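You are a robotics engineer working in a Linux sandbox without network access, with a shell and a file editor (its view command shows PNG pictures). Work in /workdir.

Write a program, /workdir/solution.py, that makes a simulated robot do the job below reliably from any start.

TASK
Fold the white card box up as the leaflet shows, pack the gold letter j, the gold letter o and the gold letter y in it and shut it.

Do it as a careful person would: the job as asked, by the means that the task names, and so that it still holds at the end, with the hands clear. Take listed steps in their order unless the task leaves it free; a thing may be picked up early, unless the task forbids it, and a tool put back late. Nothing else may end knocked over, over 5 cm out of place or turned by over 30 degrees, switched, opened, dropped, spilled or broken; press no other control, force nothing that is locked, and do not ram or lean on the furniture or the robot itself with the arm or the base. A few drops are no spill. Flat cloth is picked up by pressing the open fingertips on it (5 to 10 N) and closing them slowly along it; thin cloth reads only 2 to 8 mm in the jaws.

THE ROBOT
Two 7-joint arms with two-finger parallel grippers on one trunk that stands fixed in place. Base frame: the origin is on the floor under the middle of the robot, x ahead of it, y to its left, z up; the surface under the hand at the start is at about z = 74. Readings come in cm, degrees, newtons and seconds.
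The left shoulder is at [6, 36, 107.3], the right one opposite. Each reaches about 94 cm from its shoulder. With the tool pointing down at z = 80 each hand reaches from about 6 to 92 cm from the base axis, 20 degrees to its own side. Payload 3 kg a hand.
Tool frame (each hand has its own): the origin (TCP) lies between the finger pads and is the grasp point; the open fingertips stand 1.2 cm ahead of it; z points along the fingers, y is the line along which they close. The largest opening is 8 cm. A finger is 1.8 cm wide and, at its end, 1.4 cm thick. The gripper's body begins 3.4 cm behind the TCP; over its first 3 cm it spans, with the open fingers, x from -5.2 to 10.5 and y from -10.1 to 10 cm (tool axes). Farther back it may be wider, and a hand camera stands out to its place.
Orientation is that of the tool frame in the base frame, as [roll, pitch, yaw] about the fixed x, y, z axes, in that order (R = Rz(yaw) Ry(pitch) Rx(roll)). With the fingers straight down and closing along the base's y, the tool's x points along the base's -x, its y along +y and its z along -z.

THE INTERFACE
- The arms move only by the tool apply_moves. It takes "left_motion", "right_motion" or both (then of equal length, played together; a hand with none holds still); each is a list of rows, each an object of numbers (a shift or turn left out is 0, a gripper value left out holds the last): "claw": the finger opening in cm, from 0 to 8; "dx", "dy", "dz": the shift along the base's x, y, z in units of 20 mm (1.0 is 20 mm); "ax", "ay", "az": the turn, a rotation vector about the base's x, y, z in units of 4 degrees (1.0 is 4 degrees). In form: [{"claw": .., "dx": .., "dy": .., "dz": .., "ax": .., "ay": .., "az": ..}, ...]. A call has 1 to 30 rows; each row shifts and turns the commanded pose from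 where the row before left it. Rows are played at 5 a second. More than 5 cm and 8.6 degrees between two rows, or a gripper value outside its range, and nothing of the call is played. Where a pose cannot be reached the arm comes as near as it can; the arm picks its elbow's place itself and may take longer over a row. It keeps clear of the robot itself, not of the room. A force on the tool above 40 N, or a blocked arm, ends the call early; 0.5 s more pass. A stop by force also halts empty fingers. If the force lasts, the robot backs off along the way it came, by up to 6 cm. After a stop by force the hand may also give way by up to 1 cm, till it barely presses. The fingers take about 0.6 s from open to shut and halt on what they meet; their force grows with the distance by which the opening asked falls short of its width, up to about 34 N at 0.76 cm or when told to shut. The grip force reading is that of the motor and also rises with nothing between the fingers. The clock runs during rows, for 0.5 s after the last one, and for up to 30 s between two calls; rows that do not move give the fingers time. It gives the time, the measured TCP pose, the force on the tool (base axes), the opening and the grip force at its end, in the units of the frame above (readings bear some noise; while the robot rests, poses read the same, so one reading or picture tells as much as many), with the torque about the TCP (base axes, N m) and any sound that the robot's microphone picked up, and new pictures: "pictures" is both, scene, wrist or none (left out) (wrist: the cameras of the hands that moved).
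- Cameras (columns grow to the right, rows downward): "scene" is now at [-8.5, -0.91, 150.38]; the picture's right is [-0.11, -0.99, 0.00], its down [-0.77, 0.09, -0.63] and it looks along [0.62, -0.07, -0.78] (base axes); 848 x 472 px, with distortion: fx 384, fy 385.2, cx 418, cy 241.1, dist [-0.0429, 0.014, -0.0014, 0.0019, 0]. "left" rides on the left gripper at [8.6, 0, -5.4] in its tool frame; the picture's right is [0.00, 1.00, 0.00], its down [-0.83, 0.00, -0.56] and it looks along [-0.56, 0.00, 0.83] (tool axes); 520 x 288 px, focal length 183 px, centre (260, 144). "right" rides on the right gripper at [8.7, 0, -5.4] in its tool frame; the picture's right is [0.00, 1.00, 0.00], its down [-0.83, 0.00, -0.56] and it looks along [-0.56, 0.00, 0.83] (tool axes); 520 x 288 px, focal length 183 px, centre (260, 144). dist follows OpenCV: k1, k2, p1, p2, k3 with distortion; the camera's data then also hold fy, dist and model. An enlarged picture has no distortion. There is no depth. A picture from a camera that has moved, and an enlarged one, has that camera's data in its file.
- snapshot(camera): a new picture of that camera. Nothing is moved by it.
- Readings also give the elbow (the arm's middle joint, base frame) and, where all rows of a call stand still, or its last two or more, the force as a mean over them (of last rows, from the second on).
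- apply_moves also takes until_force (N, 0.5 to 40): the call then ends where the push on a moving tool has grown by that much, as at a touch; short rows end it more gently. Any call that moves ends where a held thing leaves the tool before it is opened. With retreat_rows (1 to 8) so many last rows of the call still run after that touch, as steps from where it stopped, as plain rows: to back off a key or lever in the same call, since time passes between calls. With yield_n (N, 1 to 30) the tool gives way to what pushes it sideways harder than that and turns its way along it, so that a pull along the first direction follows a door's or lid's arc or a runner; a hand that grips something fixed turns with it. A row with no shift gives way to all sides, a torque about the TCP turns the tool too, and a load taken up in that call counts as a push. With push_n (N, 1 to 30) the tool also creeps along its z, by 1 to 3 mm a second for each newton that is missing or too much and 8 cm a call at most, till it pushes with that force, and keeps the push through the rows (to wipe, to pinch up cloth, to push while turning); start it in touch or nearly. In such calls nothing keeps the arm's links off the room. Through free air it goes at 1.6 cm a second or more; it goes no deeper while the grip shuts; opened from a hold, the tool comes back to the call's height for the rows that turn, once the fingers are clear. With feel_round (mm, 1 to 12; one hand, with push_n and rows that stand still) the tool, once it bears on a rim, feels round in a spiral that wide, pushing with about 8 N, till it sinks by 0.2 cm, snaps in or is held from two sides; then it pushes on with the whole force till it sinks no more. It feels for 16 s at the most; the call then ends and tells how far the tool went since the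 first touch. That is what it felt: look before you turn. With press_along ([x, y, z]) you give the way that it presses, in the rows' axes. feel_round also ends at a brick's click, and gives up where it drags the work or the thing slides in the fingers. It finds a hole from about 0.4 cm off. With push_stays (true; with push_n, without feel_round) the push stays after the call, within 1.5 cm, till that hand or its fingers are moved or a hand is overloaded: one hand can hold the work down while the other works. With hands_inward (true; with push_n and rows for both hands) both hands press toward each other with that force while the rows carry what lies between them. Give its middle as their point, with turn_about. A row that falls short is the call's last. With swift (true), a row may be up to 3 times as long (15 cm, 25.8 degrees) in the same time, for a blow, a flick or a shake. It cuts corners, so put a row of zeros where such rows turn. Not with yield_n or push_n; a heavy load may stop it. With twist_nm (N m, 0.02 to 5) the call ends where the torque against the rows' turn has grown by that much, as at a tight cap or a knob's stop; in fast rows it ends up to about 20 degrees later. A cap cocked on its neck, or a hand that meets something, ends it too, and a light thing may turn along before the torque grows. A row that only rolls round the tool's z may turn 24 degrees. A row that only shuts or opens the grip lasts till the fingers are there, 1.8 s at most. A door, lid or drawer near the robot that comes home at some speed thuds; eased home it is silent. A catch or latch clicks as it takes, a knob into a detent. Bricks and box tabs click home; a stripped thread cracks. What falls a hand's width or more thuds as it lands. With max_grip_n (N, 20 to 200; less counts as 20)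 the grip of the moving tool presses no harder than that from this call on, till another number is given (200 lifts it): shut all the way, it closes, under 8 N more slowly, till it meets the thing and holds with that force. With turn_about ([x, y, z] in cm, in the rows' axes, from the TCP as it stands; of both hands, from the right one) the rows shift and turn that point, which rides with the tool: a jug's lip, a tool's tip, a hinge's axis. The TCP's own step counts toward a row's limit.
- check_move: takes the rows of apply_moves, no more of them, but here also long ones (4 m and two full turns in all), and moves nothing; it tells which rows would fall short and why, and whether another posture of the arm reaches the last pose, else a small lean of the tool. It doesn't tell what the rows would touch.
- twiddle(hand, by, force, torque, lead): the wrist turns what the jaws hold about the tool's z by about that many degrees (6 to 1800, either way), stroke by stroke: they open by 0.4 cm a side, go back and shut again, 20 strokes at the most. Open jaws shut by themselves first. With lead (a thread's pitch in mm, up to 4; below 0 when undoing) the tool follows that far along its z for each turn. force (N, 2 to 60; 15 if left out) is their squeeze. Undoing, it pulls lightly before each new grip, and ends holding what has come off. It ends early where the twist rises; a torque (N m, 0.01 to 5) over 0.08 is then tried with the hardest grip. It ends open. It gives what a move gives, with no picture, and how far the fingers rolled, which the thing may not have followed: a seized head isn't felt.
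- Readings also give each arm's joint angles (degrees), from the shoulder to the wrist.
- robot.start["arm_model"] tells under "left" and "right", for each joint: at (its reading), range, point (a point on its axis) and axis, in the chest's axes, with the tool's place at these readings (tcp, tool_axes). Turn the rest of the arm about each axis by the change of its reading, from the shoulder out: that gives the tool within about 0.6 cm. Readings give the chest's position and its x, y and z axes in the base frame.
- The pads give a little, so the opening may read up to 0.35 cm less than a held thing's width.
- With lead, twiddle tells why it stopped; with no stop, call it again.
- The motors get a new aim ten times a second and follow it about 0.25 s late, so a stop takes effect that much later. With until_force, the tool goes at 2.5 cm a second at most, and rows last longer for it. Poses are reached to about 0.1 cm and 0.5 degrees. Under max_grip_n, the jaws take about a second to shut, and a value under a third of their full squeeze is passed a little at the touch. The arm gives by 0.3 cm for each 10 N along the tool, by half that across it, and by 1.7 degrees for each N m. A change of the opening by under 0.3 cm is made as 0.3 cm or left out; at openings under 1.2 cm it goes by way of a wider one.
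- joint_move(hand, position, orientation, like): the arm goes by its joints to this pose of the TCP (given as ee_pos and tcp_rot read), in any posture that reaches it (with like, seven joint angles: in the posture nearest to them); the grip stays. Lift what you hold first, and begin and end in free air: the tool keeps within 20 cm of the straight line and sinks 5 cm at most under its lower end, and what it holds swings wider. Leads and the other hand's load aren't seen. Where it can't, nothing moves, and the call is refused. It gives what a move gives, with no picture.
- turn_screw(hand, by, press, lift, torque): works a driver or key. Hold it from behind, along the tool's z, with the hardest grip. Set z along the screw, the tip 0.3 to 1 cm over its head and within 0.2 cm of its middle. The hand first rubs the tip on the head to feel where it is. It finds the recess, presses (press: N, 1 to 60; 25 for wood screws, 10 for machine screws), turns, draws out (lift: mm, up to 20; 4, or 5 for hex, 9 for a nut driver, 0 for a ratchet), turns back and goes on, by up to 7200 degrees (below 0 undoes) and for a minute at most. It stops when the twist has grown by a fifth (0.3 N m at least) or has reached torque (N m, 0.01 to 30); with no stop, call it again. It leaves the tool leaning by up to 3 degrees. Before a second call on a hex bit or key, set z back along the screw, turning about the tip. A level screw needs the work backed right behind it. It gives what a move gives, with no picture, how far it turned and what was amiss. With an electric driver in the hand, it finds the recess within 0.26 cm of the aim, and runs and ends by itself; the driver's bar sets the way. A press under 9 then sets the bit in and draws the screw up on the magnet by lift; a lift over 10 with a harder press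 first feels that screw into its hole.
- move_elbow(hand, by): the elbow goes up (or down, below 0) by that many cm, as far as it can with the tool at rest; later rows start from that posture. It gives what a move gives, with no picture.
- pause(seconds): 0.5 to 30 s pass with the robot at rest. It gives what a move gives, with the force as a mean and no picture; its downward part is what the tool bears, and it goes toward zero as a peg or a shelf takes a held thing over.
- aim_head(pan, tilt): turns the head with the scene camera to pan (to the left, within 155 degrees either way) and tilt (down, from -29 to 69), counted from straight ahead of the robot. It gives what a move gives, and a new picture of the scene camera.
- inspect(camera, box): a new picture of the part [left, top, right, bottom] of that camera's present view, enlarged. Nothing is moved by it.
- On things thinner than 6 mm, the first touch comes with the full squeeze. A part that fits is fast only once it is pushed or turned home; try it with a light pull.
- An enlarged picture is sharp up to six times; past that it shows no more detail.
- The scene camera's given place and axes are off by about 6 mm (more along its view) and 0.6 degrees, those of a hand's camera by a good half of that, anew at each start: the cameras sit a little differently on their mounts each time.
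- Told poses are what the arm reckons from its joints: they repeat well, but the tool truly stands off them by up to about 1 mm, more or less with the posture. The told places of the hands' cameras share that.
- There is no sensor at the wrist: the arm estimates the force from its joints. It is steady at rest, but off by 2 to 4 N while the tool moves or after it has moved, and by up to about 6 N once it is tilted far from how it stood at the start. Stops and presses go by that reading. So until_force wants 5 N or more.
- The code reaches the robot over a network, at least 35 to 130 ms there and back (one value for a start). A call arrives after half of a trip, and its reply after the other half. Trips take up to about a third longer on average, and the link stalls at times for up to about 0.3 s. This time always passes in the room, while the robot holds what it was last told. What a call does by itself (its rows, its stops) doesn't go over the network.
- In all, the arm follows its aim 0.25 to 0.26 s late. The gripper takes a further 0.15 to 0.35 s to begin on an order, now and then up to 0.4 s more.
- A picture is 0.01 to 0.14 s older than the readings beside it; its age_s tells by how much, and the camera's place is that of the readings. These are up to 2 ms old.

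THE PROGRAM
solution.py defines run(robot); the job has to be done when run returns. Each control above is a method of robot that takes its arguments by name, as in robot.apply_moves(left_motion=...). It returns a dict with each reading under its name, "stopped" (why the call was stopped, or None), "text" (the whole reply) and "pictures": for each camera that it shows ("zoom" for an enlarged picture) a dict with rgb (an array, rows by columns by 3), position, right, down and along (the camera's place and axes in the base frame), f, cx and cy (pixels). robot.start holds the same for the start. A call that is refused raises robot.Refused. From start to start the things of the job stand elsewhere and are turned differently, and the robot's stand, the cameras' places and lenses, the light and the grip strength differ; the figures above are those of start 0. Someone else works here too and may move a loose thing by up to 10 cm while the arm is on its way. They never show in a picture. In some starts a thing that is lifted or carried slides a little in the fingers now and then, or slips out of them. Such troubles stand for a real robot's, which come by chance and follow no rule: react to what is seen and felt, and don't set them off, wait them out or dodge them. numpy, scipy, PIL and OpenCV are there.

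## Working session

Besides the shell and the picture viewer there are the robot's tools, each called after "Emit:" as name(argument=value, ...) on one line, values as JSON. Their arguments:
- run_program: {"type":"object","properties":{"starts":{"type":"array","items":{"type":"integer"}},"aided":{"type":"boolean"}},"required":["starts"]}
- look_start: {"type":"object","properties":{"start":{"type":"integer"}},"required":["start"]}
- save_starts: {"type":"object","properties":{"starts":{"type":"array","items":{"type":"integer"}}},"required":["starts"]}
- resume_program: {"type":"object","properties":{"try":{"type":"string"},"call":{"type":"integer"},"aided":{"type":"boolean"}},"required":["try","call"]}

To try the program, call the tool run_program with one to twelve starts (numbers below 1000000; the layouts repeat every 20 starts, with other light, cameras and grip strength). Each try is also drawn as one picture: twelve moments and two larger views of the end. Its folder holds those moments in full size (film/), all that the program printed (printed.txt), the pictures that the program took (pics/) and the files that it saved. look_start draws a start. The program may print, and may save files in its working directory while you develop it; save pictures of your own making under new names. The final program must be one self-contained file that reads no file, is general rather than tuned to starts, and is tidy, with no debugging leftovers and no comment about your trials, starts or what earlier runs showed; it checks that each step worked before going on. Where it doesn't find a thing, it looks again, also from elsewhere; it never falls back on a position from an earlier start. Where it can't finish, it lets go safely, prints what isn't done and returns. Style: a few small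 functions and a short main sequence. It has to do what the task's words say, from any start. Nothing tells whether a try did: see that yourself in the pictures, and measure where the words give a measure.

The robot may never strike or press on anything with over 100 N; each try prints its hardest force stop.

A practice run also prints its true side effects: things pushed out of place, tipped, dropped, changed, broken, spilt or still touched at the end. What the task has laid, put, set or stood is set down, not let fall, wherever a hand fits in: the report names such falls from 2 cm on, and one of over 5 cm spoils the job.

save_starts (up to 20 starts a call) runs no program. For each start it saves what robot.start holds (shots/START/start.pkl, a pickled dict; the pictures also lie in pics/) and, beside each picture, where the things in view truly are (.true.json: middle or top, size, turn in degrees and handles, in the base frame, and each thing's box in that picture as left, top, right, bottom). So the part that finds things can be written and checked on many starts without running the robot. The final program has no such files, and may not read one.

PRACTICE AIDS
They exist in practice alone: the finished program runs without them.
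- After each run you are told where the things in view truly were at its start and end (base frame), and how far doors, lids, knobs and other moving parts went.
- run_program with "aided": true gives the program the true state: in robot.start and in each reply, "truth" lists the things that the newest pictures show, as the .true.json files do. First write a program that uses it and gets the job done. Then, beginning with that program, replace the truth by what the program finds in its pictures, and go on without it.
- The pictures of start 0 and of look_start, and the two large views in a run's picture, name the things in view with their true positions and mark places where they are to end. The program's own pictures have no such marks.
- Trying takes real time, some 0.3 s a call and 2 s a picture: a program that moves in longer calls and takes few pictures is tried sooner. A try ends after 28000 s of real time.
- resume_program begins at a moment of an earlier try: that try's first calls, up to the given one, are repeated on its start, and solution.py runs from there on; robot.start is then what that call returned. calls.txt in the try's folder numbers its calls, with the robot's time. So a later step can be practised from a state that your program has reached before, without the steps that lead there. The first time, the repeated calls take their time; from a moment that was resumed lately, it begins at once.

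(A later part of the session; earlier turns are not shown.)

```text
truly, at the start (base frame, cm): white card box middle [62.8, -24.3, 75.3], turned -176.0 degrees; gold letter j middle [74.5, 3.3, 76.0], turned -164.0 degrees; white card box inside top [62.8, -24.5, 75.5], turned -176.0 degrees; gold letter o middle [82.1, 9.2, 76.0], turned -3.0 degrees; gold letter y middle [52.4, 8.1, 76.0], turned 74.0 degrees; white card box back wall middle [63.5, -35.1, 75.3], turned to -0.0 degrees (shut 90.0, open 0.0); white card box right back ear middle [52.3, -35.8, 75.3], turned to 0.0 degrees (shut 90.0, open 0.0); white card box right side middle [51.5, -25.1, 75.3], turned to 0.0 degrees (shut 90.0, open 0.0); white card box lid middle [64.3, -45.4, 75.3], turned to -0.0 degrees (shut 90.0, open 0.0); white card box right lid wing middle [54.1, -46.4, 75.3], turned to 0.0 degrees (shut 90.0, open 0.0); white card box left back ear middle [74.8, -34.2, 75.3], turned to 0.0 degrees (shut 90.0, open 0.0); white card box left side middle [74.1, -23.5, 75.3], turned to -0.0 degrees (shut 90.0, open 0.0); white card box front wall middle [62.0, -13.5, 75.3], turned to -0.0 degrees (shut 90.0, open 0.0); white card box right front ear middle [50.7, -14.4, 75.3], turned to -0.0 degrees (shut 90.0, open 0.0); white card box left lid wing middle [74.5, -45.0, 75.3], turned to 0.0 degrees (shut 90.0, open 0.0); white card box wall top middle [61.8, -10.5, 75.3], turned to -0.0 degrees (shut 90.0, open 0.0)
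truly, at the end (base frame, cm): white card box wall top middle [55.0, -10.5, 80.7], turned to 87.7 degrees (shut 90.0, open 0.0); white card box front wall middle [55.0, -10.2, 78.0], turned to 89.5 degrees (shut 90.0, open 0.0); white card box inner wall middle [54.9, -10.9, 78.1], turned to 91.5 degrees (shut 90.0, open 0.0); white card box lid flap middle [54.9, -11.3, 77.8], turned to 85.1 degrees (shut 90.0, open 0.0); white card box lid middle [54.7, -19.1, 80.3], turned to 94.7 degrees (shut 90.0, open 0.0); white card box right lid wing middle [46.6, -18.6, 78.3], turned to 91.1 degrees (shut 90.0, open 0.0); white card box right side middle [46.1, -18.1, 78.0], turned to 89.7 degrees (shut 90.0, open 0.0); white card box left side middle [63.4, -18.6, 78.0], turned to 89.7 degrees (shut 90.0, open 0.0); white card box back wall middle [54.6, -26.6, 78.0], turned to 87.8 degrees (shut 90.0, open 0.0); packing board middle [74.6, -16.8, 74.6], turned -88.0 degrees; box leaflet middle [90.3, -16.3, 88.5], turned -88.0 degrees
truly, parts that move: white card box back wall turns from 90 (shut) to 0 (open) degrees: -0 at the start, -0.2 to 90.7 on the way, 87.8 at the end; white card box right back ear turns from 90 (shut) to 0 (open) degrees: 0 at the start, -12.4 to 161.5 on the way, 89.6 at the end; white card box right side turns from 90 (shut) to 0 (open) degrees: 0 at the start, -1.4 to 142 on the way, 89.7 at the end; white card box lid turns from 90 (shut) to 0 (open) degrees: -0 at the start, -2.8 to 94.7 on the way, 94.7 at the end; white card box right lid wing turns from 90 (shut) to 0 (open) degrees: 0 at the start, 0 to 156.8 on the way, 91.1 at the end; white card box left back ear turns from 90 (shut) to 0 (open) degrees: 0 at the start, -16.3 to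 154.9 on the way, 89.5 at the end; white card box left side turns from 90 (shut) to 0 (open) degrees: -0 at the start, -0 to 143.5 on the way, 89.7 at the end; white card box front wall turns from 90 (shut) to 0 (open) degrees: -0 at the start, -0.1 to 90.5 on the way, 89.5 at the end

start 204: the program ran to its end; ended at 904 s after 362 calls; force stops 0; side effects: none; picture: runs/087_start204/film.png
truly, at the start (base frame, cm): white card box middle [57.3, -2.0, 75.3], turned 179.0 degrees; gold letter j middle [68.7, 28.4, 76.0], turned -104.0 degrees; white card box inside top [57.3, -2.1, 75.5], turned 179.0 degrees; gold letter o middle [56.3, 26.6, 76.0], turned -87.0 degrees; gold letter y middle [65.5, 20.5, 76.0], turned 82.0 degrees; white card box right side middle [45.9, -1.8, 75.3], turned to -0.0 degrees (shut 90.0, open 0.0); white card box right back ear middle [45.9, -12.6, 75.3], turned to 0.0 degrees (shut 90.0, open 0.0); white card box back wall middle [57.2, -12.8, 75.3], turned to -0.0 degrees (shut 90.0, open 0.0); white card box right front ear middle [46.1, 8.9, 75.3], turned to -0.0 degrees (shut 90.0, open 0.0); white card box front wall middle [57.4, 8.9, 75.3], turned to -0.0 degrees (shut 90.0, open 0.0); white card box wall top middle [57.4, 11.9, 75.3], turned to -0.0 degrees (shut 90.0, open 0.0); white card box right lid wing middle [46.8, -23.3, 75.3], turned to 0.0 degrees (shut 90.0, open 0.0); white card box left side middle [68.6, -2.1, 75.3], turned to -0.0 degrees (shut 90.0, open 0.0); packing board middle [68.0, -4.7, 74.6], turned -91.0 degrees; white card box lid middle [57.0, -23.1, 75.3], turned to 0.0 degrees (shut 90.0, open 0.0); white card box inner wall middle [57.4, 14.8, 75.3], turned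 to -0.0 degrees (shut 90.0, open 0.0)
truly, at the end (base frame, cm): white card box wall top middle [53.7, 5.2, 80.7], turned to 90.0 degrees (shut 90.0, open 0.0); white card box front wall middle [53.6, 5.5, 78.0], turned to 89.5 degrees (shut 90.0, open 0.0); white card box inner wall middle [53.7, 4.8, 78.0], turned to 89.2 degrees (shut 90.0, open 0.0); white card box lid middle [54.2, -3.4, 80.3], turned to 94.7 degrees (shut 90.0, open 0.0); white card box right side middle [45.5, -3.2, 78.0], turned to 89.7 degrees (shut 90.0, open 0.0); white card box left side middle [62.8, -2.1, 78.0], turned to 89.7 degrees (shut 90.0, open 0.0); white card box back wall middle [54.7, -10.9, 78.0], turned to 87.8 degrees (shut 90.0, open 0.0); packing board middle [68.1, -4.8, 74.6], turned -91.0 degrees; box leaflet middle [83.8, -4.9, 88.5], turned -91.0 degrees
truly, parts that move: white card box right side turns from 90 (shut) to 0 (open) degrees: -0 at the start, -2.2 to 142.7 on the way, 89.7 at the end; white card box right back ear turns from 90 (shut) to 0 (open) degrees: 0 at the start, -13.8 to 157.6 on the way, 89.5 at the end; white card box back wall turns from 90 (shut) to 0 (open) degrees: -0 at the start, -2.3 to 90.6 on the way, 87.8 at the end; white card box right front ear turns from 90 (shut) to 0 (open) degrees: -0 at the start, -13.6 to 150.7 on the way, 89.6 at the end; white card box front wall turns from 90 (shut) to 0 (open) degrees: -0 at the start, -0.1 to 90.5 on the way, 89.5 at the end; white card box wall top turns from 90 (shut) to 0 (open) degrees: -0 at the start, -0.4 to 97.8 on the way, 90 at the end; white card box right lid wing turns from 90 (shut) to 0 (open) degrees: 0 at the start, 0 to 159.4 on the way, 92.7 at the end; white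 card box left side turns from 90 (shut) to 0 (open) degrees: -0 at the start, -0.1 to 145.7 on the way, 89.7 at the end

start 205: the program ran to its end; ended at 978 s after 400 calls; force stops 0; side effects: none; picture: runs/087_start205/film.png
truly, at the start (base frame, cm): white card box middle [53.5, -14.7, 75.3], turned 180.0 degrees; gold letter j middle [71.7, 13.8, 76.0], turned 172.0 degrees; white card box inside top [53.5, -14.9, 75.5], turned 180.0 degrees; gold letter o middle [53.9, 11.8, 76.0], turned -94.0 degrees; gold letter y middle [43.8, 10.8, 76.0], turned 97.0 degrees; white card box back wall middle [53.4, -25.6, 75.3], turned to -0.0 degrees (shut 90.0, open 0.0); white card box right back ear middle [42.1, -25.4, 75.3], turned to 0.0 degrees (shut 90.0, open 0.0); white card box left back ear middle [64.7, -25.6, 75.3], turned to 0.0 degrees (shut 90.0, open 0.0); white card box right side middle [42.1, -14.7, 75.3], turned to -0.0 degrees (shut 90.0, open 0.0); white card box lid middle [53.3, -35.9, 75.3], turned to 0.0 degrees (shut 90.0, open 0.0); packing board middle [64.2, -17.5, 74.6], turned -90.0 degrees; white card box left side middle [64.8, -14.8, 75.3], turned to -0.0 degrees (shut 90.0, open 0.0); white card box right lid wing middle [43.1, -36.1, 75.3], turned to 0.0 degrees (shut 90.0, open 0.0); white card box left lid wing middle [63.6, -36.3, 75.3], turned to 0.0 degrees (shut 90.0, open 0.0); white card box front wall middle [53.5, -3.9, 75.3], turned to -0.0 degrees (shut 90.0, open 0.0); box leaflet middle [79.9, -17.6, 88.5], turned -90.0 degrees
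truly, at the end (base frame, cm): white card box wall top middle [48.6, -7.4, 80.6], turned to 91.7 degrees (shut 90.0, open 0.0); white card box front wall middle [48.6, -7.1, 78.0], turned to 89.5 degrees (shut 90.0, open 0.0); white card box inner wall middle [48.6, -7.8, 78.0], turned to 87.5 degrees (shut 90.0, open 0.0); white card box lid flap middle [48.6, -8.2, 77.8], turned to 85.0 degrees (shut 90.0, open 0.0); white card box lid middle [48.9, -16.0, 80.3], turned to 94.7 degrees (shut 90.0, open 0.0); white card box left side middle [57.5, -14.9, 78.0], turned to 90.1 degrees (shut 90.0, open 0.0); white card box right lid wing middle [40.7, -16.0, 78.3], turned to 90.3 degrees (shut 90.0, open 0.0); white card box right side middle [40.2, -15.6, 78.0], turned to 89.7 degrees (shut 90.0, open 0.0); white card box back wall middle [49.2, -23.5, 78.0], turned to 87.8 degrees (shut 90.0, open 0.0); packing board middle [64.3, -17.5, 74.6], turned -90.0 degrees; box leaflet middle [79.9, -17.6, 88.5], turned -90.0 degrees
truly, parts that move: white card box back wall turns from 90 (shut) to 0 (open) degrees: -0 at the start, -2.4 to 90.5 on the way, 87.8 at the end; white card box right back ear turns from 90 (shut) to 0 (open) degrees: 0 at the start, -13.5 to 156 on the way, 89.5 at the end; white card box left back ear turns from 90 (shut) to 0 (open) degrees: 0 at the start, -21.3 to 157.2 on the way, 89.5 at the end; white card box right side turns from 90 (shut) to 0 (open) degrees: -0 at the start, -0.6 to 142.6 on the way, 89.7 at the end; white card box lid turns from 90 (shut) to 0 (open) degrees: 0 at the start, -2.9 to 94.7 on the way, 94.7 at the end; white card box left side turns from 90 (shut) to 0 (open) degrees: -0 at the start, -0 to 145.6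 on the way, 90.1 at the end; white card box right lid wing turns from 90 (shut) to 0 (open) degrees: 0 at the start, 0 to 155.9 on the way, 90.3 at the end; white card box left lid wing turns from 90 (shut) to 0 (open) degrees: 0 at the start, 0 to 153.6 on the way, 89.1 at the end
While packing the letter j: the fingers missed it
While packing the letter j: it slid in the fingers

start 206: the program ran to its end; ended at 956 s after 389 calls; force stops 0; side effects: none; picture: runs/087_start206/film.png
truly, at the start (base frame, cm): white card box middle [44.9, -10.7, 75.3], turned 176.0 degrees; gold letter j middle [61.5, 16.8, 76.0], turned -103.0 degrees; white card box inside top [44.9, -10.9, 75.5], turned 176.0 degrees; gold letter o middle [46.4, 19.4, 76.0], turned 61.0 degrees; gold letter y middle [36.9, 17.2, 76.0], turned -87.0 degrees; box leaflet middle [71.2, -15.0, 88.5], turned -94.0 degrees; white card box left back ear middle [55.5, -22.1, 75.3], turned to 0.0 degrees (shut 90.0, open 0.0); white card box left lid wing middle [53.8, -32.8, 75.3], turned to 0.0 degrees (shut 90.0, open 0.0); packing board middle [55.5, -14.0, 74.6], turned -94.0 degrees; white card box left side middle [56.2, -11.4, 75.3], turned to -0.0 degrees (shut 90.0, open 0.0); white card box back wall middle [44.2, -21.5, 75.3], turned to -0.0 degrees (shut 90.0, open 0.0); white card box lid middle [43.6, -31.8, 75.3], turned to 0.0 degrees (shut 90.0, open 0.0); white card box lid flap middle [43.0, -41.6, 75.3], turned to 0.0 degrees (shut 90.0, open 0.0); white card box left front ear middle [56.8, -0.7, 75.3], turned to -0.0 degrees (shut 90.0, open 0.0); red t-shirt middle [66.0, 42.5, 77.6], its own corners (two of the hem, then the upper outer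 ends) [[65.6, 50.4, 74.5], [66.4, 43.2, 74.5], [56.2, 37.6, 74.5], [73.7, 48.0, 74.5]], the middle of its top edge [63.7, 34.1, 74.9], 20% lying open; shirt basket middle [65.1, 42.8, 78.0], turned -180.0 degrees
truly, at the end (base frame, cm): white card box wall top middle [45.2, -4.6, 80.7], turned to 89.3 degrees (shut 90.0, open 0.0); white card box front wall middle [45.2, -4.2, 78.0], turned to 89.5 degrees (shut 90.0, open 0.0); white card box inner wall middle [45.2, -4.9, 78.0], turned to 90.0 degrees (shut 90.0, open 0.0); white card box lid flap middle [45.2, -5.4, 77.8], turned to 85.1 degrees (shut 90.0, open 0.0); white card box lid middle [45.3, -13.1, 80.3], turned to 94.7 degrees (shut 90.0, open 0.0); white card box left side middle [54.0, -12.3, 78.0], turned to 90.2 degrees (shut 90.0, open 0.0); white card box right side middle [36.7, -12.5, 78.0], turned to 89.7 degrees (shut 90.0, open 0.0); white card box back wall middle [45.5, -20.7, 78.0], turned to 87.8 degrees (shut 90.0, open 0.0); packing board middle [55.6, -14.1, 74.6], turned -94.0 degrees; box leaflet middle [71.2, -15.1, 88.5], turned -94.0 degrees
truly, parts that move: white card box left back ear turns from 90 (shut) to 0 (open) degrees: 0 at the start, -20.3 to 157.6 on the way, 89.5 at the end; white card box left lid wing turns from 90 (shut) to 0 (open) degrees: 0 at the start, 0 to 160.2 on the way, 93.3 at the end; white card box left side turns from 90 (shut) to 0 (open) degrees: -0 at the start, -0 to 145.2 on the way, 90.2 at the end; white card box back wall turns from 90 (shut) to 0 (open) degrees: -0 at the start, -2.3 to 90.6 on the way, 87.8 at the end; white card box lid turns from 90 (shut) to 0 (open) degrees: 0 at the start, -3 to 94.7 on the way, 94.7 at the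 end; white card box lid flap turns from 90 (shut) to 0 (open) degrees: 0 at the start, -9.9 to 115.3 on the way, 85.1 at the end; white card box left front ear turns from 90 (shut) to 0 (open) degrees: -0 at the start, -20.1 to 147.6 on the way, 89.6 at the end; white card box right lid wing turns from 90 (shut) to 0 (open) degrees: 0 at the start, 0 to 162.6 on the way, 94.5 at the end

start 207: the program ran to its end; ended at 925 s after 384 calls; force stops 0; side effects: none; picture: runs/087_start207/film.png
truly, at the start (base frame, cm): white card box middle [53.1, -7.3, 75.3], turned -180.0 degrees; gold letter j middle [71.1, 23.0, 76.0], turned 23.0 degrees; white card box inside top [53.1, -7.5, 75.5], turned -180.0 degrees; gold letter o middle [60.6, 16.5, 76.0], turned -51.0 degrees; gold letter y middle [39.5, 17.7, 76.0], turned -178.0 degrees; white card box back wall middle [53.1, -18.1, 75.3], turned to -0.0 degrees (shut 90.0, open 0.0); white card box lid middle [53.1, -28.4, 75.3], turned to 0.0 degrees (shut 90.0, open 0.0); white card box left back ear middle [64.4, -18.1, 75.3], turned to 0.0 degrees (shut 90.0, open 0.0); white card box right back ear middle [41.8, -18.1, 75.3], turned to 0.0 degrees (shut 90.0, open 0.0); white card box left lid wing middle [63.4, -28.8, 75.3], turned to 0.0 degrees (shut 90.0, open 0.0); white card box right lid wing middle [42.9, -28.8, 75.3], turned to 0.0 degrees (shut 90.0, open 0.0); packing board middle [63.9, -10.0, 74.6], turned -90.0 degrees; white card box lid flap middle [53.1, -38.3, 75.3], turned to 0.0 degrees (shut 90.0, open 0.0); white card box left side middle [64.4, -7.3, 75.3], turned to -0.0 degrees (shut 90.0, open 0.0); white card box right side middle [41.8, -7.3,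 75.3], turned to -0.0 degrees (shut 90.0, open 0.0); box leaflet middle [79.6, -10.0, 88.5], turned -90.0 degrees
truly, at the end (base frame, cm): white card box wall top middle [50.1, -0.9, 80.6], turned to 92.4 degrees (shut 90.0, open 0.0); white card box front wall middle [50.1, -0.6, 78.0], turned to 89.5 degrees (shut 90.0, open 0.0); white card box inner wall middle [50.1, -1.3, 78.0], turned to 86.8 degrees (shut 90.0, open 0.0); white card box lid flap middle [50.2, -1.7, 77.8], turned to 85.0 degrees (shut 90.0, open 0.0); white card box lid middle [50.7, -9.4, 80.3], turned to 94.7 degrees (shut 90.0, open 0.0); white card box right side middle [42.0, -9.3, 78.0], turned to 89.7 degrees (shut 90.0, open 0.0); white card box left side middle [59.3, -8.1, 78.0], turned to 89.9 degrees (shut 90.0, open 0.0); white card box back wall middle [51.3, -17.0, 78.0], turned to 87.8 degrees (shut 90.0, open 0.0); packing board middle [64.0, -10.0, 74.6], turned -90.0 degrees; box leaflet middle [79.6, -10.0, 88.5], turned -90.0 degrees
truly, parts that move: white card box back wall turns from 90 (shut) to 0 (open) degrees: -0 at the start, -2.4 to 90.6 on the way, 87.8 at the end; white card box lid turns from 90 (shut) to 0 (open) degrees: 0 at the start, -2.8 to 94.7 on the way, 94.7 at the end; white card box left back ear turns from 90 (shut) to 0 (open) degrees: 0 at the start, -23 to 156 on the way, 89.5 at the end; white card box right back ear turns from 90 (shut) to 0 (open) degrees: 0 at the start, -16.2 to 161.4 on the way, 89.5 at the end; white card box left lid wing turns from 90 (shut) to 0 (open) degrees: 0 at the start, 0 to 156.9 on the way, 90.7 at the end; white card box right lid wing turns from 90 (shut) to 0 (open) degrees: 0 at the start, 0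 to 155.3 on the way, 89.9 at the end; white card box lid flap turns from 90 (shut) to 0 (open) degrees: 0 at the start, -10.3 to 115.1 on the way, 85 at the end; white card box left side turns from 90 (shut) to 0 (open) degrees: -0 at the start, -0 to 146.2 on the way, 89.9 at the end
While packing the letter o: it slipped out of the fingers

start 208: the program ran to its end; ended at 979 s after 396 calls; force stops 0; side effects: none; picture: runs/087_start208/film.png
truly, at the start (base frame, cm): white card box middle [60.2, -9.3, 75.3], turned -178.0 degrees; gold letter j middle [78.0, 20.4, 76.0], turned -164.0 degrees; white card box inside top [60.2, -9.5, 75.5], turned -178.0 degrees; gold letter o middle [59.6, 17.2, 76.0], turned -92.0 degrees; gold letter y middle [70.4, 16.5, 76.0], turned 7.0 degrees; white card box back wall middle [60.5, -20.1, 75.3], turned to -0.0 degrees (shut 90.0, open 0.0); white card box right back ear middle [49.2, -20.4, 75.3], turned to 0.0 degrees (shut 90.0, open 0.0); red t-shirt middle [81.0, 42.5, 77.6], its own corners (two of the hem, then the upper outer ends) [[80.6, 50.4, 74.5], [81.4, 43.2, 74.5], [71.2, 37.6, 74.5], [88.7, 48.0, 74.5]], the middle of its top edge [78.7, 34.1, 74.9], 20% lying open; shirt basket middle [80.1, 42.8, 78.0], turned -180.0 degrees; white card box lid middle [60.9, -30.4, 75.3], turned to 0.0 degrees (shut 90.0, open 0.0); white card box right side middle [48.8, -9.7, 75.3], turned to -0.0 degrees (shut 90.0, open 0.0); white card box left back ear middle [71.8, -19.7, 75.3], turned to 0.0 degrees (shut 90.0, open 0.0); white card box right lid wing middle [50.6, -31.1, 75.3], turned to 0.0 degrees (shut 90.0, open 0.0); packing board middle [71.0, -11.6, 74.6], turned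 -88.0 degrees; white card box left side middle [71.5, -8.9, 75.3], turned to -0.0 degrees (shut 90.0, open 0.0); white card box left lid wing middle [71.1, -30.4, 75.3], turned to 0.0 degrees (shut 90.0, open 0.0)
truly, at the end (base frame, cm): white card box wall top middle [55.8, -2.8, 80.6], turned to 92.1 degrees (shut 90.0, open 0.0); white card box front wall middle [55.8, -2.5, 78.0], turned to 89.5 degrees (shut 90.0, open 0.0); white card box inner wall middle [55.9, -3.2, 78.0], turned to 87.2 degrees (shut 90.0, open 0.0); white card box lid flap middle [55.9, -3.6, 77.8], turned to 85.1 degrees (shut 90.0, open 0.0); white card box lid middle [56.5, -11.3, 80.3], turned to 94.7 degrees (shut 90.0, open 0.0); white card box right lid wing middle [48.3, -11.7, 78.3], turned to 91.6 degrees (shut 90.0, open 0.0); white card box left side middle [65.0, -10.0, 78.0], turned to 90.0 degrees (shut 90.0, open 0.0); white card box right side middle [47.8, -11.2, 78.0], turned to 89.7 degrees (shut 90.0, open 0.0); white card box back wall middle [57.0, -18.9, 78.0], turned to 87.8 degrees (shut 90.0, open 0.0); packing board middle [71.1, -11.7, 74.6], turned -88.0 degrees; box leaflet middle [86.7, -11.1, 88.5], turned -88.0 degrees
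truly, parts that move: white card box back wall turns from 90 (shut) to 0 (open) degrees: -0 at the start, -2.3 to 90.6 on the way, 87.8 at the end; white card box right back ear turns from 90 (shut) to 0 (open) degrees: 0 at the start, -16.8 to 158.7 on the way, 89.5 at the end; white card box lid turns from 90 (shut) to 0 (open) degrees: 0 at the start, -2.9 to 94.7 on the way, 94.7 at the end; white card box right side turns from 90 (shut) to 0 (open) degrees: -0 at the start, -1.9 to 143.7 on the way, 89.7 at the end; white card box left back ear turns from 90 (shut) to 0 (open) degrees: 0 at the start, -20.1 to 156.9 on the way, 89.5 at the end; white card box right lid wing turns from 90 (shut) to 0 (open) degrees: 0 at the start, 0 to 158 on the way, 91.6 at the end; white card box left side turns from 90 (shut) to 0 (open) degrees: -0 at the start, -0.1 to 145.2 on the way, 90 at the end; white card box left lid wing turns from 90 (shut) to 0 (open) degrees: 0 at the start, 0 to 158.4 on the way, 91.8 at the end
While packing the letter j: it slipped out of the fingers
While packing the letter j: the fingers missed it
While packing the letter y: it slipped out of the fingers

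start 209: the program ran to its end; ended at 914 s after 377 calls; force stops 0; side effects: none; picture: runs/087_start209/film.png
truly, at the start (base frame, cm): white card box middle [51.1, -10.6, 75.3], turned 175.0 degrees; gold letter j middle [61.5, 24.3, 76.0], turned -28.0 degrees; white card box inside top [51.1, -10.8, 75.5], turned 175.0 degrees; gold letter o middle [49.4, 24.5, 76.0], turned -91.0 degrees; gold letter y middle [36.7, 22.4, 76.0], turned 98.0 degrees; white card box left back ear middle [61.5, -22.3, 75.3], turned to 0.0 degrees (shut 90.0, open 0.0); white card box left side middle [62.4, -11.6, 75.3], turned to -0.0 degrees (shut 90.0, open 0.0); white card box back wall middle [50.2, -21.4, 75.3], turned to -0.0 degrees (shut 90.0, open 0.0); box leaflet middle [77.1, -3.3, 88.5], turned -87.0 degrees; white card box inner wall middle [52.6, 6.1, 75.3], turned to 0.0 degrees (shut 90.0, open 0.0); packing board middle [61.5, -4.1, 74.6], turned -87.0 degrees; white card box left lid wing middle [59.5, -32.9, 75.3], turned to 0.0 degrees (shut 90.0, open 0.0); white card box lid middle [49.3, -31.7, 75.3], turned to 0.0 degrees (shut 90.0, open 0.0); white card box left front ear middle [63.3, -0.9, 75.3], turned to -0.0 degrees (shut 90.0, open 0.0); white card box wall top middle [52.3, 3.2, 75.3], turned to -0.0 degrees (shut 90.0, open 0.0); white card box front wall middle [52.1, 0.2, 75.3], turned to -0.0 degrees (shut 90.0, open 0.0)
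truly, at the end (base frame, cm): white card box wall top middle [51.3, -4.1, 80.6], turned to 92.2 degrees (shut 90.0, open 0.0); white card box front wall middle [51.4, -3.8, 78.0], turned to 89.5 degrees (shut 90.0, open 0.0); white card box inner wall middle [51.3, -4.5, 78.0], turned to 87.0 degrees (shut 90.0, open 0.0); white card box lid flap middle [51.3, -4.9, 77.8], turned to 85.1 degrees (shut 90.0, open 0.0); white card box lid middle [51.3, -12.7, 80.3], turned to 94.7 degrees (shut 90.0, open 0.0); white card box left side middle [59.9, -12.0, 78.0], turned to 89.7 degrees (shut 90.0, open 0.0); white card box right lid wing middle [43.2, -12.3, 78.3], turned to 92.7 degrees (shut 90.0, open 0.0); packing board middle [61.5, -4.2, 74.6], turned -87.0 degrees; white card box right side middle [42.6, -11.9, 78.0], turned to 89.7 degrees (shut 90.0, open 0.0); white card box back wall middle [51.2, -20.2, 78.0], turned to 87.8 degrees (shut 90.0, open 0.0); box leaflet middle [77.2, -3.3, 88.5], turned -87.0 degrees
truly, parts that move: white card box left back ear turns from 90 (shut) to 0 (open) degrees: 0 at the start, -21.6 to 157.1 on the way, 89.5 at the end; white card box left side turns from 90 (shut) to 0 (open) degrees: -0 at the start, -0 to 145.7 on the way, 89.7 at the end; white card box back wall turns from 90 (shut) to 0 (open) degrees: -0 at the start, -0.1 to 90.6 on the way, 87.8 at the end; white card box inner wall turns from 90 (shut) to 0 (open) degrees: 0 at the start, -4.7 to 104 on the way, 87 at the end; white card box left lid wing turns from 90 (shut) to 0 (open) degrees: 0 at the start, 0 to 159.1 on the way, 92.2 at the end; white card box lid turns from 90 (shut) to 0 (open) degrees: 0 at the start, -2.9 to 94.7 on the way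, 94.7 at the end; white card box left front ear turns from 90 (shut) to 0 (open) degrees: -0 at the start, -21.3 to 147.7 on the way, 89.6 at the end; white card box wall top turns from 90 (shut) to 0 (open) degrees: -0 at the start, -0.4 to 97.7 on the way, 92.2 at the end

start 210: the program ran to its end; ended at 927 s after 382 calls; force stops 0; side effects: none; picture: runs/087_start210/film.png
truly, at the start (base frame, cm): white card box middle [68.0, -19.8, 75.3], turned -174.0 degrees; gold letter j middle [82.9, 12.5, 76.0], turned -110.0 degrees; white card box inside top [68.0, -19.9, 75.5], turned -174.0 degrees; gold letter o middle [67.8, 4.3, 76.0], turned 161.0 degrees; gold letter y middle [51.9, 0.1, 76.0], turned -76.0 degrees; white card box right back ear middle [57.9, -31.7, 75.3], turned to 0.0 degrees (shut 90.0, open 0.0); white card box right side middle [56.7, -21.0, 75.3], turned to -0.0 degrees (shut 90.0, open 0.0); white card box back wall middle [69.1, -30.5, 75.3], turned to -0.0 degrees (shut 90.0, open 0.0); white card box right lid wing middle [60.1, -42.2, 75.3], turned to 0.0 degrees (shut 90.0, open 0.0); white card box right front ear middle [55.6, -10.3, 75.3], turned to -0.0 degrees (shut 90.0, open 0.0); white card box lid middle [70.2, -40.8, 75.3], turned to 0.0 degrees (shut 90.0, open 0.0); white card box front wall middle [66.8, -9.0, 75.3], turned to -0.0 degrees (shut 90.0, open 0.0); white card box wall top middle [66.5, -6.0, 75.3], turned to -0.0 degrees (shut 90.0, open 0.0); white card box left back ear middle [80.3, -29.2, 75.3], turned to 0.0 degrees (shut 90.0, open 0.0); packing board middle [79.0, -21.3, 74.6], turned -84.0 degrees; white card box left side middle [79.2, -18.5, 75.3], turned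 to -0.0 degrees (shut 90.0, open 0.0)
truly, at the end (base frame, cm): white card box middle [58.2, -15.4, 75.3], turned 173.0 degrees; white card box wall top middle [59.2, -7.6, 80.7], turned to 88.1 degrees (shut 90.0, open 0.0); white card box front wall middle [59.2, -7.3, 78.0], turned to 89.5 degrees (shut 90.0, open 0.0); white card box inner wall middle [59.1, -8.0, 78.1], turned to 91.1 degrees (shut 90.0, open 0.0); white card box lid flap middle [59.1, -8.4, 77.8], turned to 85.1 degrees (shut 90.0, open 0.0); white card box right side middle [49.6, -14.3, 78.0], turned to 89.7 degrees (shut 90.0, open 0.0); white card box right lid wing middle [50.0, -14.8, 78.3], turned to 91.5 degrees (shut 90.0, open 0.0); white card box lid middle [58.1, -16.1, 80.3], turned to 94.7 degrees (shut 90.0, open 0.0); white card box back wall middle [57.1, -23.6, 78.0], turned to 87.8 degrees (shut 90.0, open 0.0); white card box left side middle [66.7, -16.5, 78.0], turned to 90.1 degrees (shut 90.0, open 0.0); packing board middle [79.1, -21.3, 74.6], turned -84.0 degrees
truly, parts that move: white card box right back ear turns from 90 (shut) to 0 (open) degrees: 0 at the start, -13.8 to 157.7 on the way, 89.5 at the end; white card box right side turns from 90 (shut) to 0 (open) degrees: -0 at the start, -1.8 to 142.7 on the way, 89.7 at the end; white card box back wall turns from 90 (shut) to 0 (open) degrees: -0 at the start, -2.2 to 90.5 on the way, 87.8 at the end; white card box right lid wing turns from 90 (shut) to 0 (open) degrees: 0 at the start, 0 to 157.9 on the way, 91.5 at the end; white card box right front ear turns from 90 (shut) to 0 (open) degrees: -0 at the start, -13.6 to 151.6 on the way, 89.6 at the end; white card box lid turns from 90 (shut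) to 0 (open) degrees: 0 at the start, -2.8 to 94.7 on the way, 94.7 at the end; white card box front wall turns from 90 (shut) to 0 (open) degrees: -0 at the start, -0 to 90.5 on the way, 89.5 at the end; white card box wall top turns from 90 (shut) to 0 (open) degrees: -0 at the start, -0.5 to 98.1 on the way, 88.1 at the end

start 211: the program ran to its end; ended at 950 s after 384 calls; force stops 0; side effects: none; picture: runs/087_start211/film.png
truly, at the start (base frame, cm): white card box middle [54.5, -9.1, 75.3], turned -176.0 degrees; gold letter j middle [65.1, 21.3, 76.0], turned -134.0 degrees; white card box inside top [54.5, -9.2, 75.5], turned -176.0 degrees; gold letter o middle [51.9, 18.9, 76.0], turned 61.0 degrees; gold letter y middle [39.6, 16.3, 76.0], turned -136.0 degrees; red t-shirt middle [71.0, 42.5, 77.6], its own corners (two of the hem, then the upper outer ends) [[70.6, 50.4, 74.5], [71.4, 43.2, 74.5], [61.2, 37.6, 74.5], [78.7, 48.0, 74.5]], the middle of its top edge [68.7, 34.1, 74.9], 20% lying open; white card box right side middle [43.2, -9.9, 75.3], turned to -0.0 degrees (shut 90.0, open 0.0); white card box front wall middle [53.7, 1.7, 75.3], turned to -0.0 degrees (shut 90.0, open 0.0); shirt basket middle [70.1, 42.8, 78.0], turned -180.0 degrees; white card box back wall middle [55.3, -19.9, 75.3], turned to -0.0 degrees (shut 90.0, open 0.0); white card box right front ear middle [42.5, 0.9, 75.3], turned to -0.0 degrees (shut 90.0, open 0.0); white card box wall top middle [53.5, 4.7, 75.3], turned to -0.0 degrees (shut 90.0, open 0.0); white card box left side middle [65.8, -8.2, 75.3], turned to -0.0 degrees (shut 90.0, open 0.0); white card box right back ear middle [44.0, -20.6, 75.3], turned to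 0.0 degrees (shut 90.0, open 0.0); packing board middle [65.5, -10.9, 74.6], turned -86.0 degrees; white card box inner wall middle [53.3, 7.7, 75.3], turned to -0.0 degrees (shut 90.0, open 0.0)
truly, at the end (base frame, cm): white card box wall top middle [50.7, -3.2, 80.7], turned to 88.7 degrees (shut 90.0, open 0.0); white card box front wall middle [50.7, -2.9, 78.0], turned to 89.5 degrees (shut 90.0, open 0.0); white card box inner wall middle [50.8, -3.6, 78.1], turned to 90.5 degrees (shut 90.0, open 0.0); white card box lid flap middle [50.8, -4.1, 77.8], turned to 85.1 degrees (shut 90.0, open 0.0); white card box lid middle [52.1, -11.7, 80.3], turned to 94.7 degrees (shut 90.0, open 0.0); white card box right side middle [43.4, -12.4, 78.0], turned to 89.7 degrees (shut 90.0, open 0.0); white card box left side middle [60.5, -9.6, 78.0], turned to 89.8 degrees (shut 90.0, open 0.0); white card box back wall middle [53.3, -19.1, 78.0], turned to 87.8 degrees (shut 90.0, open 0.0); packing board middle [65.5, -11.0, 74.6], turned -86.0 degrees; box leaflet middle [81.2, -9.9, 88.5], turned -86.0 degrees
truly, parts that move: white card box right side turns from 90 (shut) to 0 (open) degrees: -0 at the start, -1.3 to 144.5 on the way, 89.7 at the end; white card box front wall turns from 90 (shut) to 0 (open) degrees: -0 at the start, -0.1 to 90.5 on the way, 89.5 at the end; white card box back wall turns from 90 (shut) to 0 (open) degrees: -0 at the start, -2.4 to 90.6 on the way, 87.8 at the end; white card box right front ear turns from 90 (shut) to 0 (open) degrees: -0 at the start, -18.4 to 149.7 on the way, 89.6 at the end; white card box wall top turns from 90 (shut) to 0 (open) degrees: -0 at the start, -0.5 to 97.8 on the way, 88.7 at the end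; white card box left side turns from 90 (shut) to 0 (open) degrees: -0 at the start, -0 to 144.1 on the way, 89.8 at the end; white card box right back ear turns from 90 (shut) to 0 (open) degrees: 0 at the start, -18.7 to 158.9 on the way, 89.5 at the end; white card box inner wall turns from 90 (shut) to 0 (open) degrees: -0 at the start, -4.5 to 108.4 on the way, 90.5 at the end
While packing the letter j: it slid in the fingers
```

```bash
cd /workdir
cat > dev/ends.py <<'EOF'
# ends.py RUN: per start, the left wrist's view just before shutting and at the end
import sys,glob,re
from PIL import Image,ImageDraw
runs=sorted(glob.glob(f'/workdir/runs/{sys.argv[1]}_*'))
W=Image.new('RGB',(4*400,((len(runs)+3)//4)*230))
for i,d in enumerate(runs):
    n=lambda f:int(re.findall(r'(\d+)_\w+\.png',f)[0])
    L=sorted(glob.glob(d+'/pics/*_left.png'),key=n); R={n(f) for f in glob.glob(d+'/pics/*_right.png')}
    single=max(n(f) for f in L if n(f) not in R)
    before=[f for f in L if n(f)>single]; before=[f for f in before if n(f)<single+8][-1]
    for k,f in enumerate((before,L[-1])):
        W.paste(Image.open(f).crop((160,58,360,288)),((i%4)*400+200*k,(i//4)*230))
    ImageDraw.Draw(W).text(((i%4)*400+3,(i//4)*230+3),d[-3:],fill=(255,0,0))
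W.save('/tmp/m.png')
EOF
python3 dev/ends.py 087; cmp solution.py dev/final_087.py && echo same
```

```text
same
```

View /tmp/m.png

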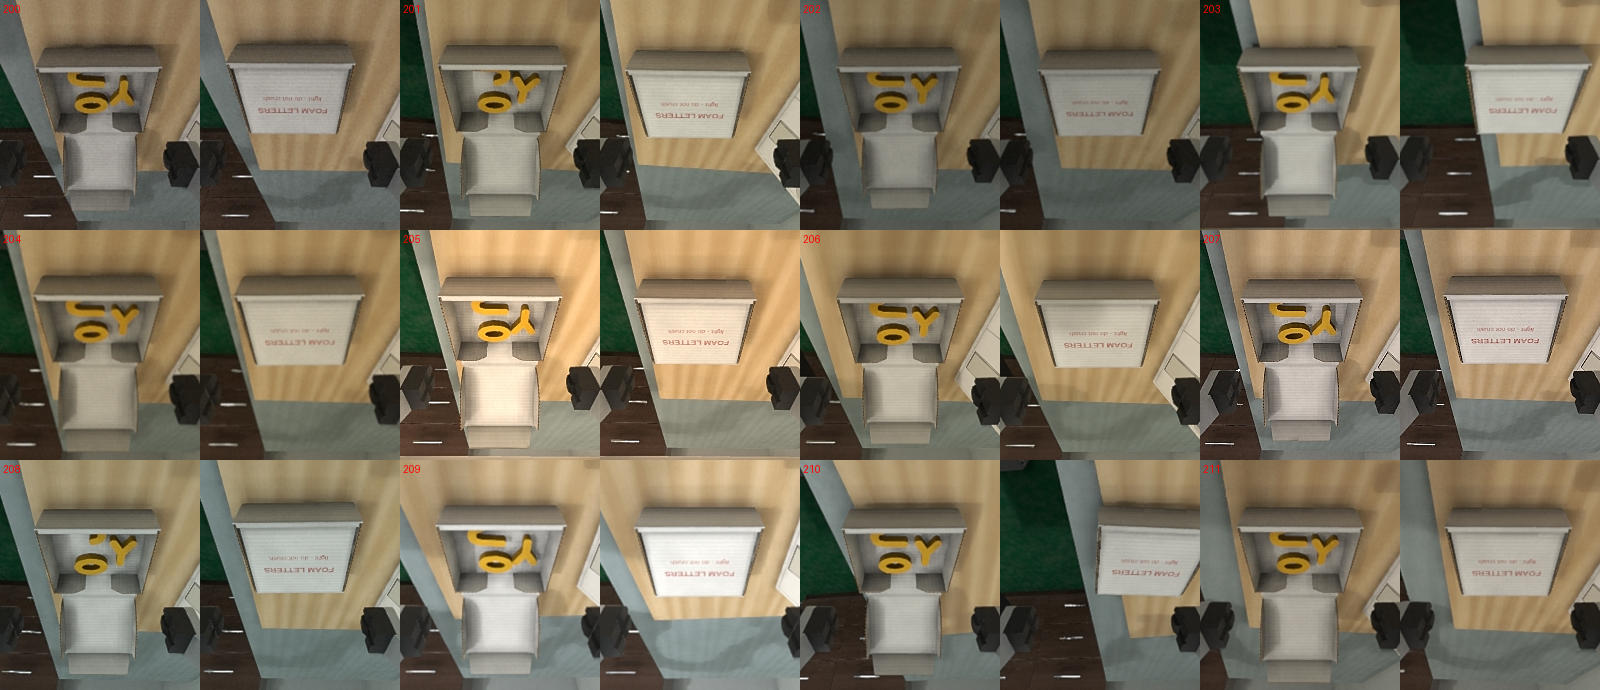

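```bash
cd /workdir && cmp solution.py dev/final_087.py && echo same && wc -l solution.py && python3 -m py_compile solution.py && grep -nE "open\(|pickle|truth|imwrite|np\.save|np\.load" solution.py
```

```text
same
1265 solution.py
```

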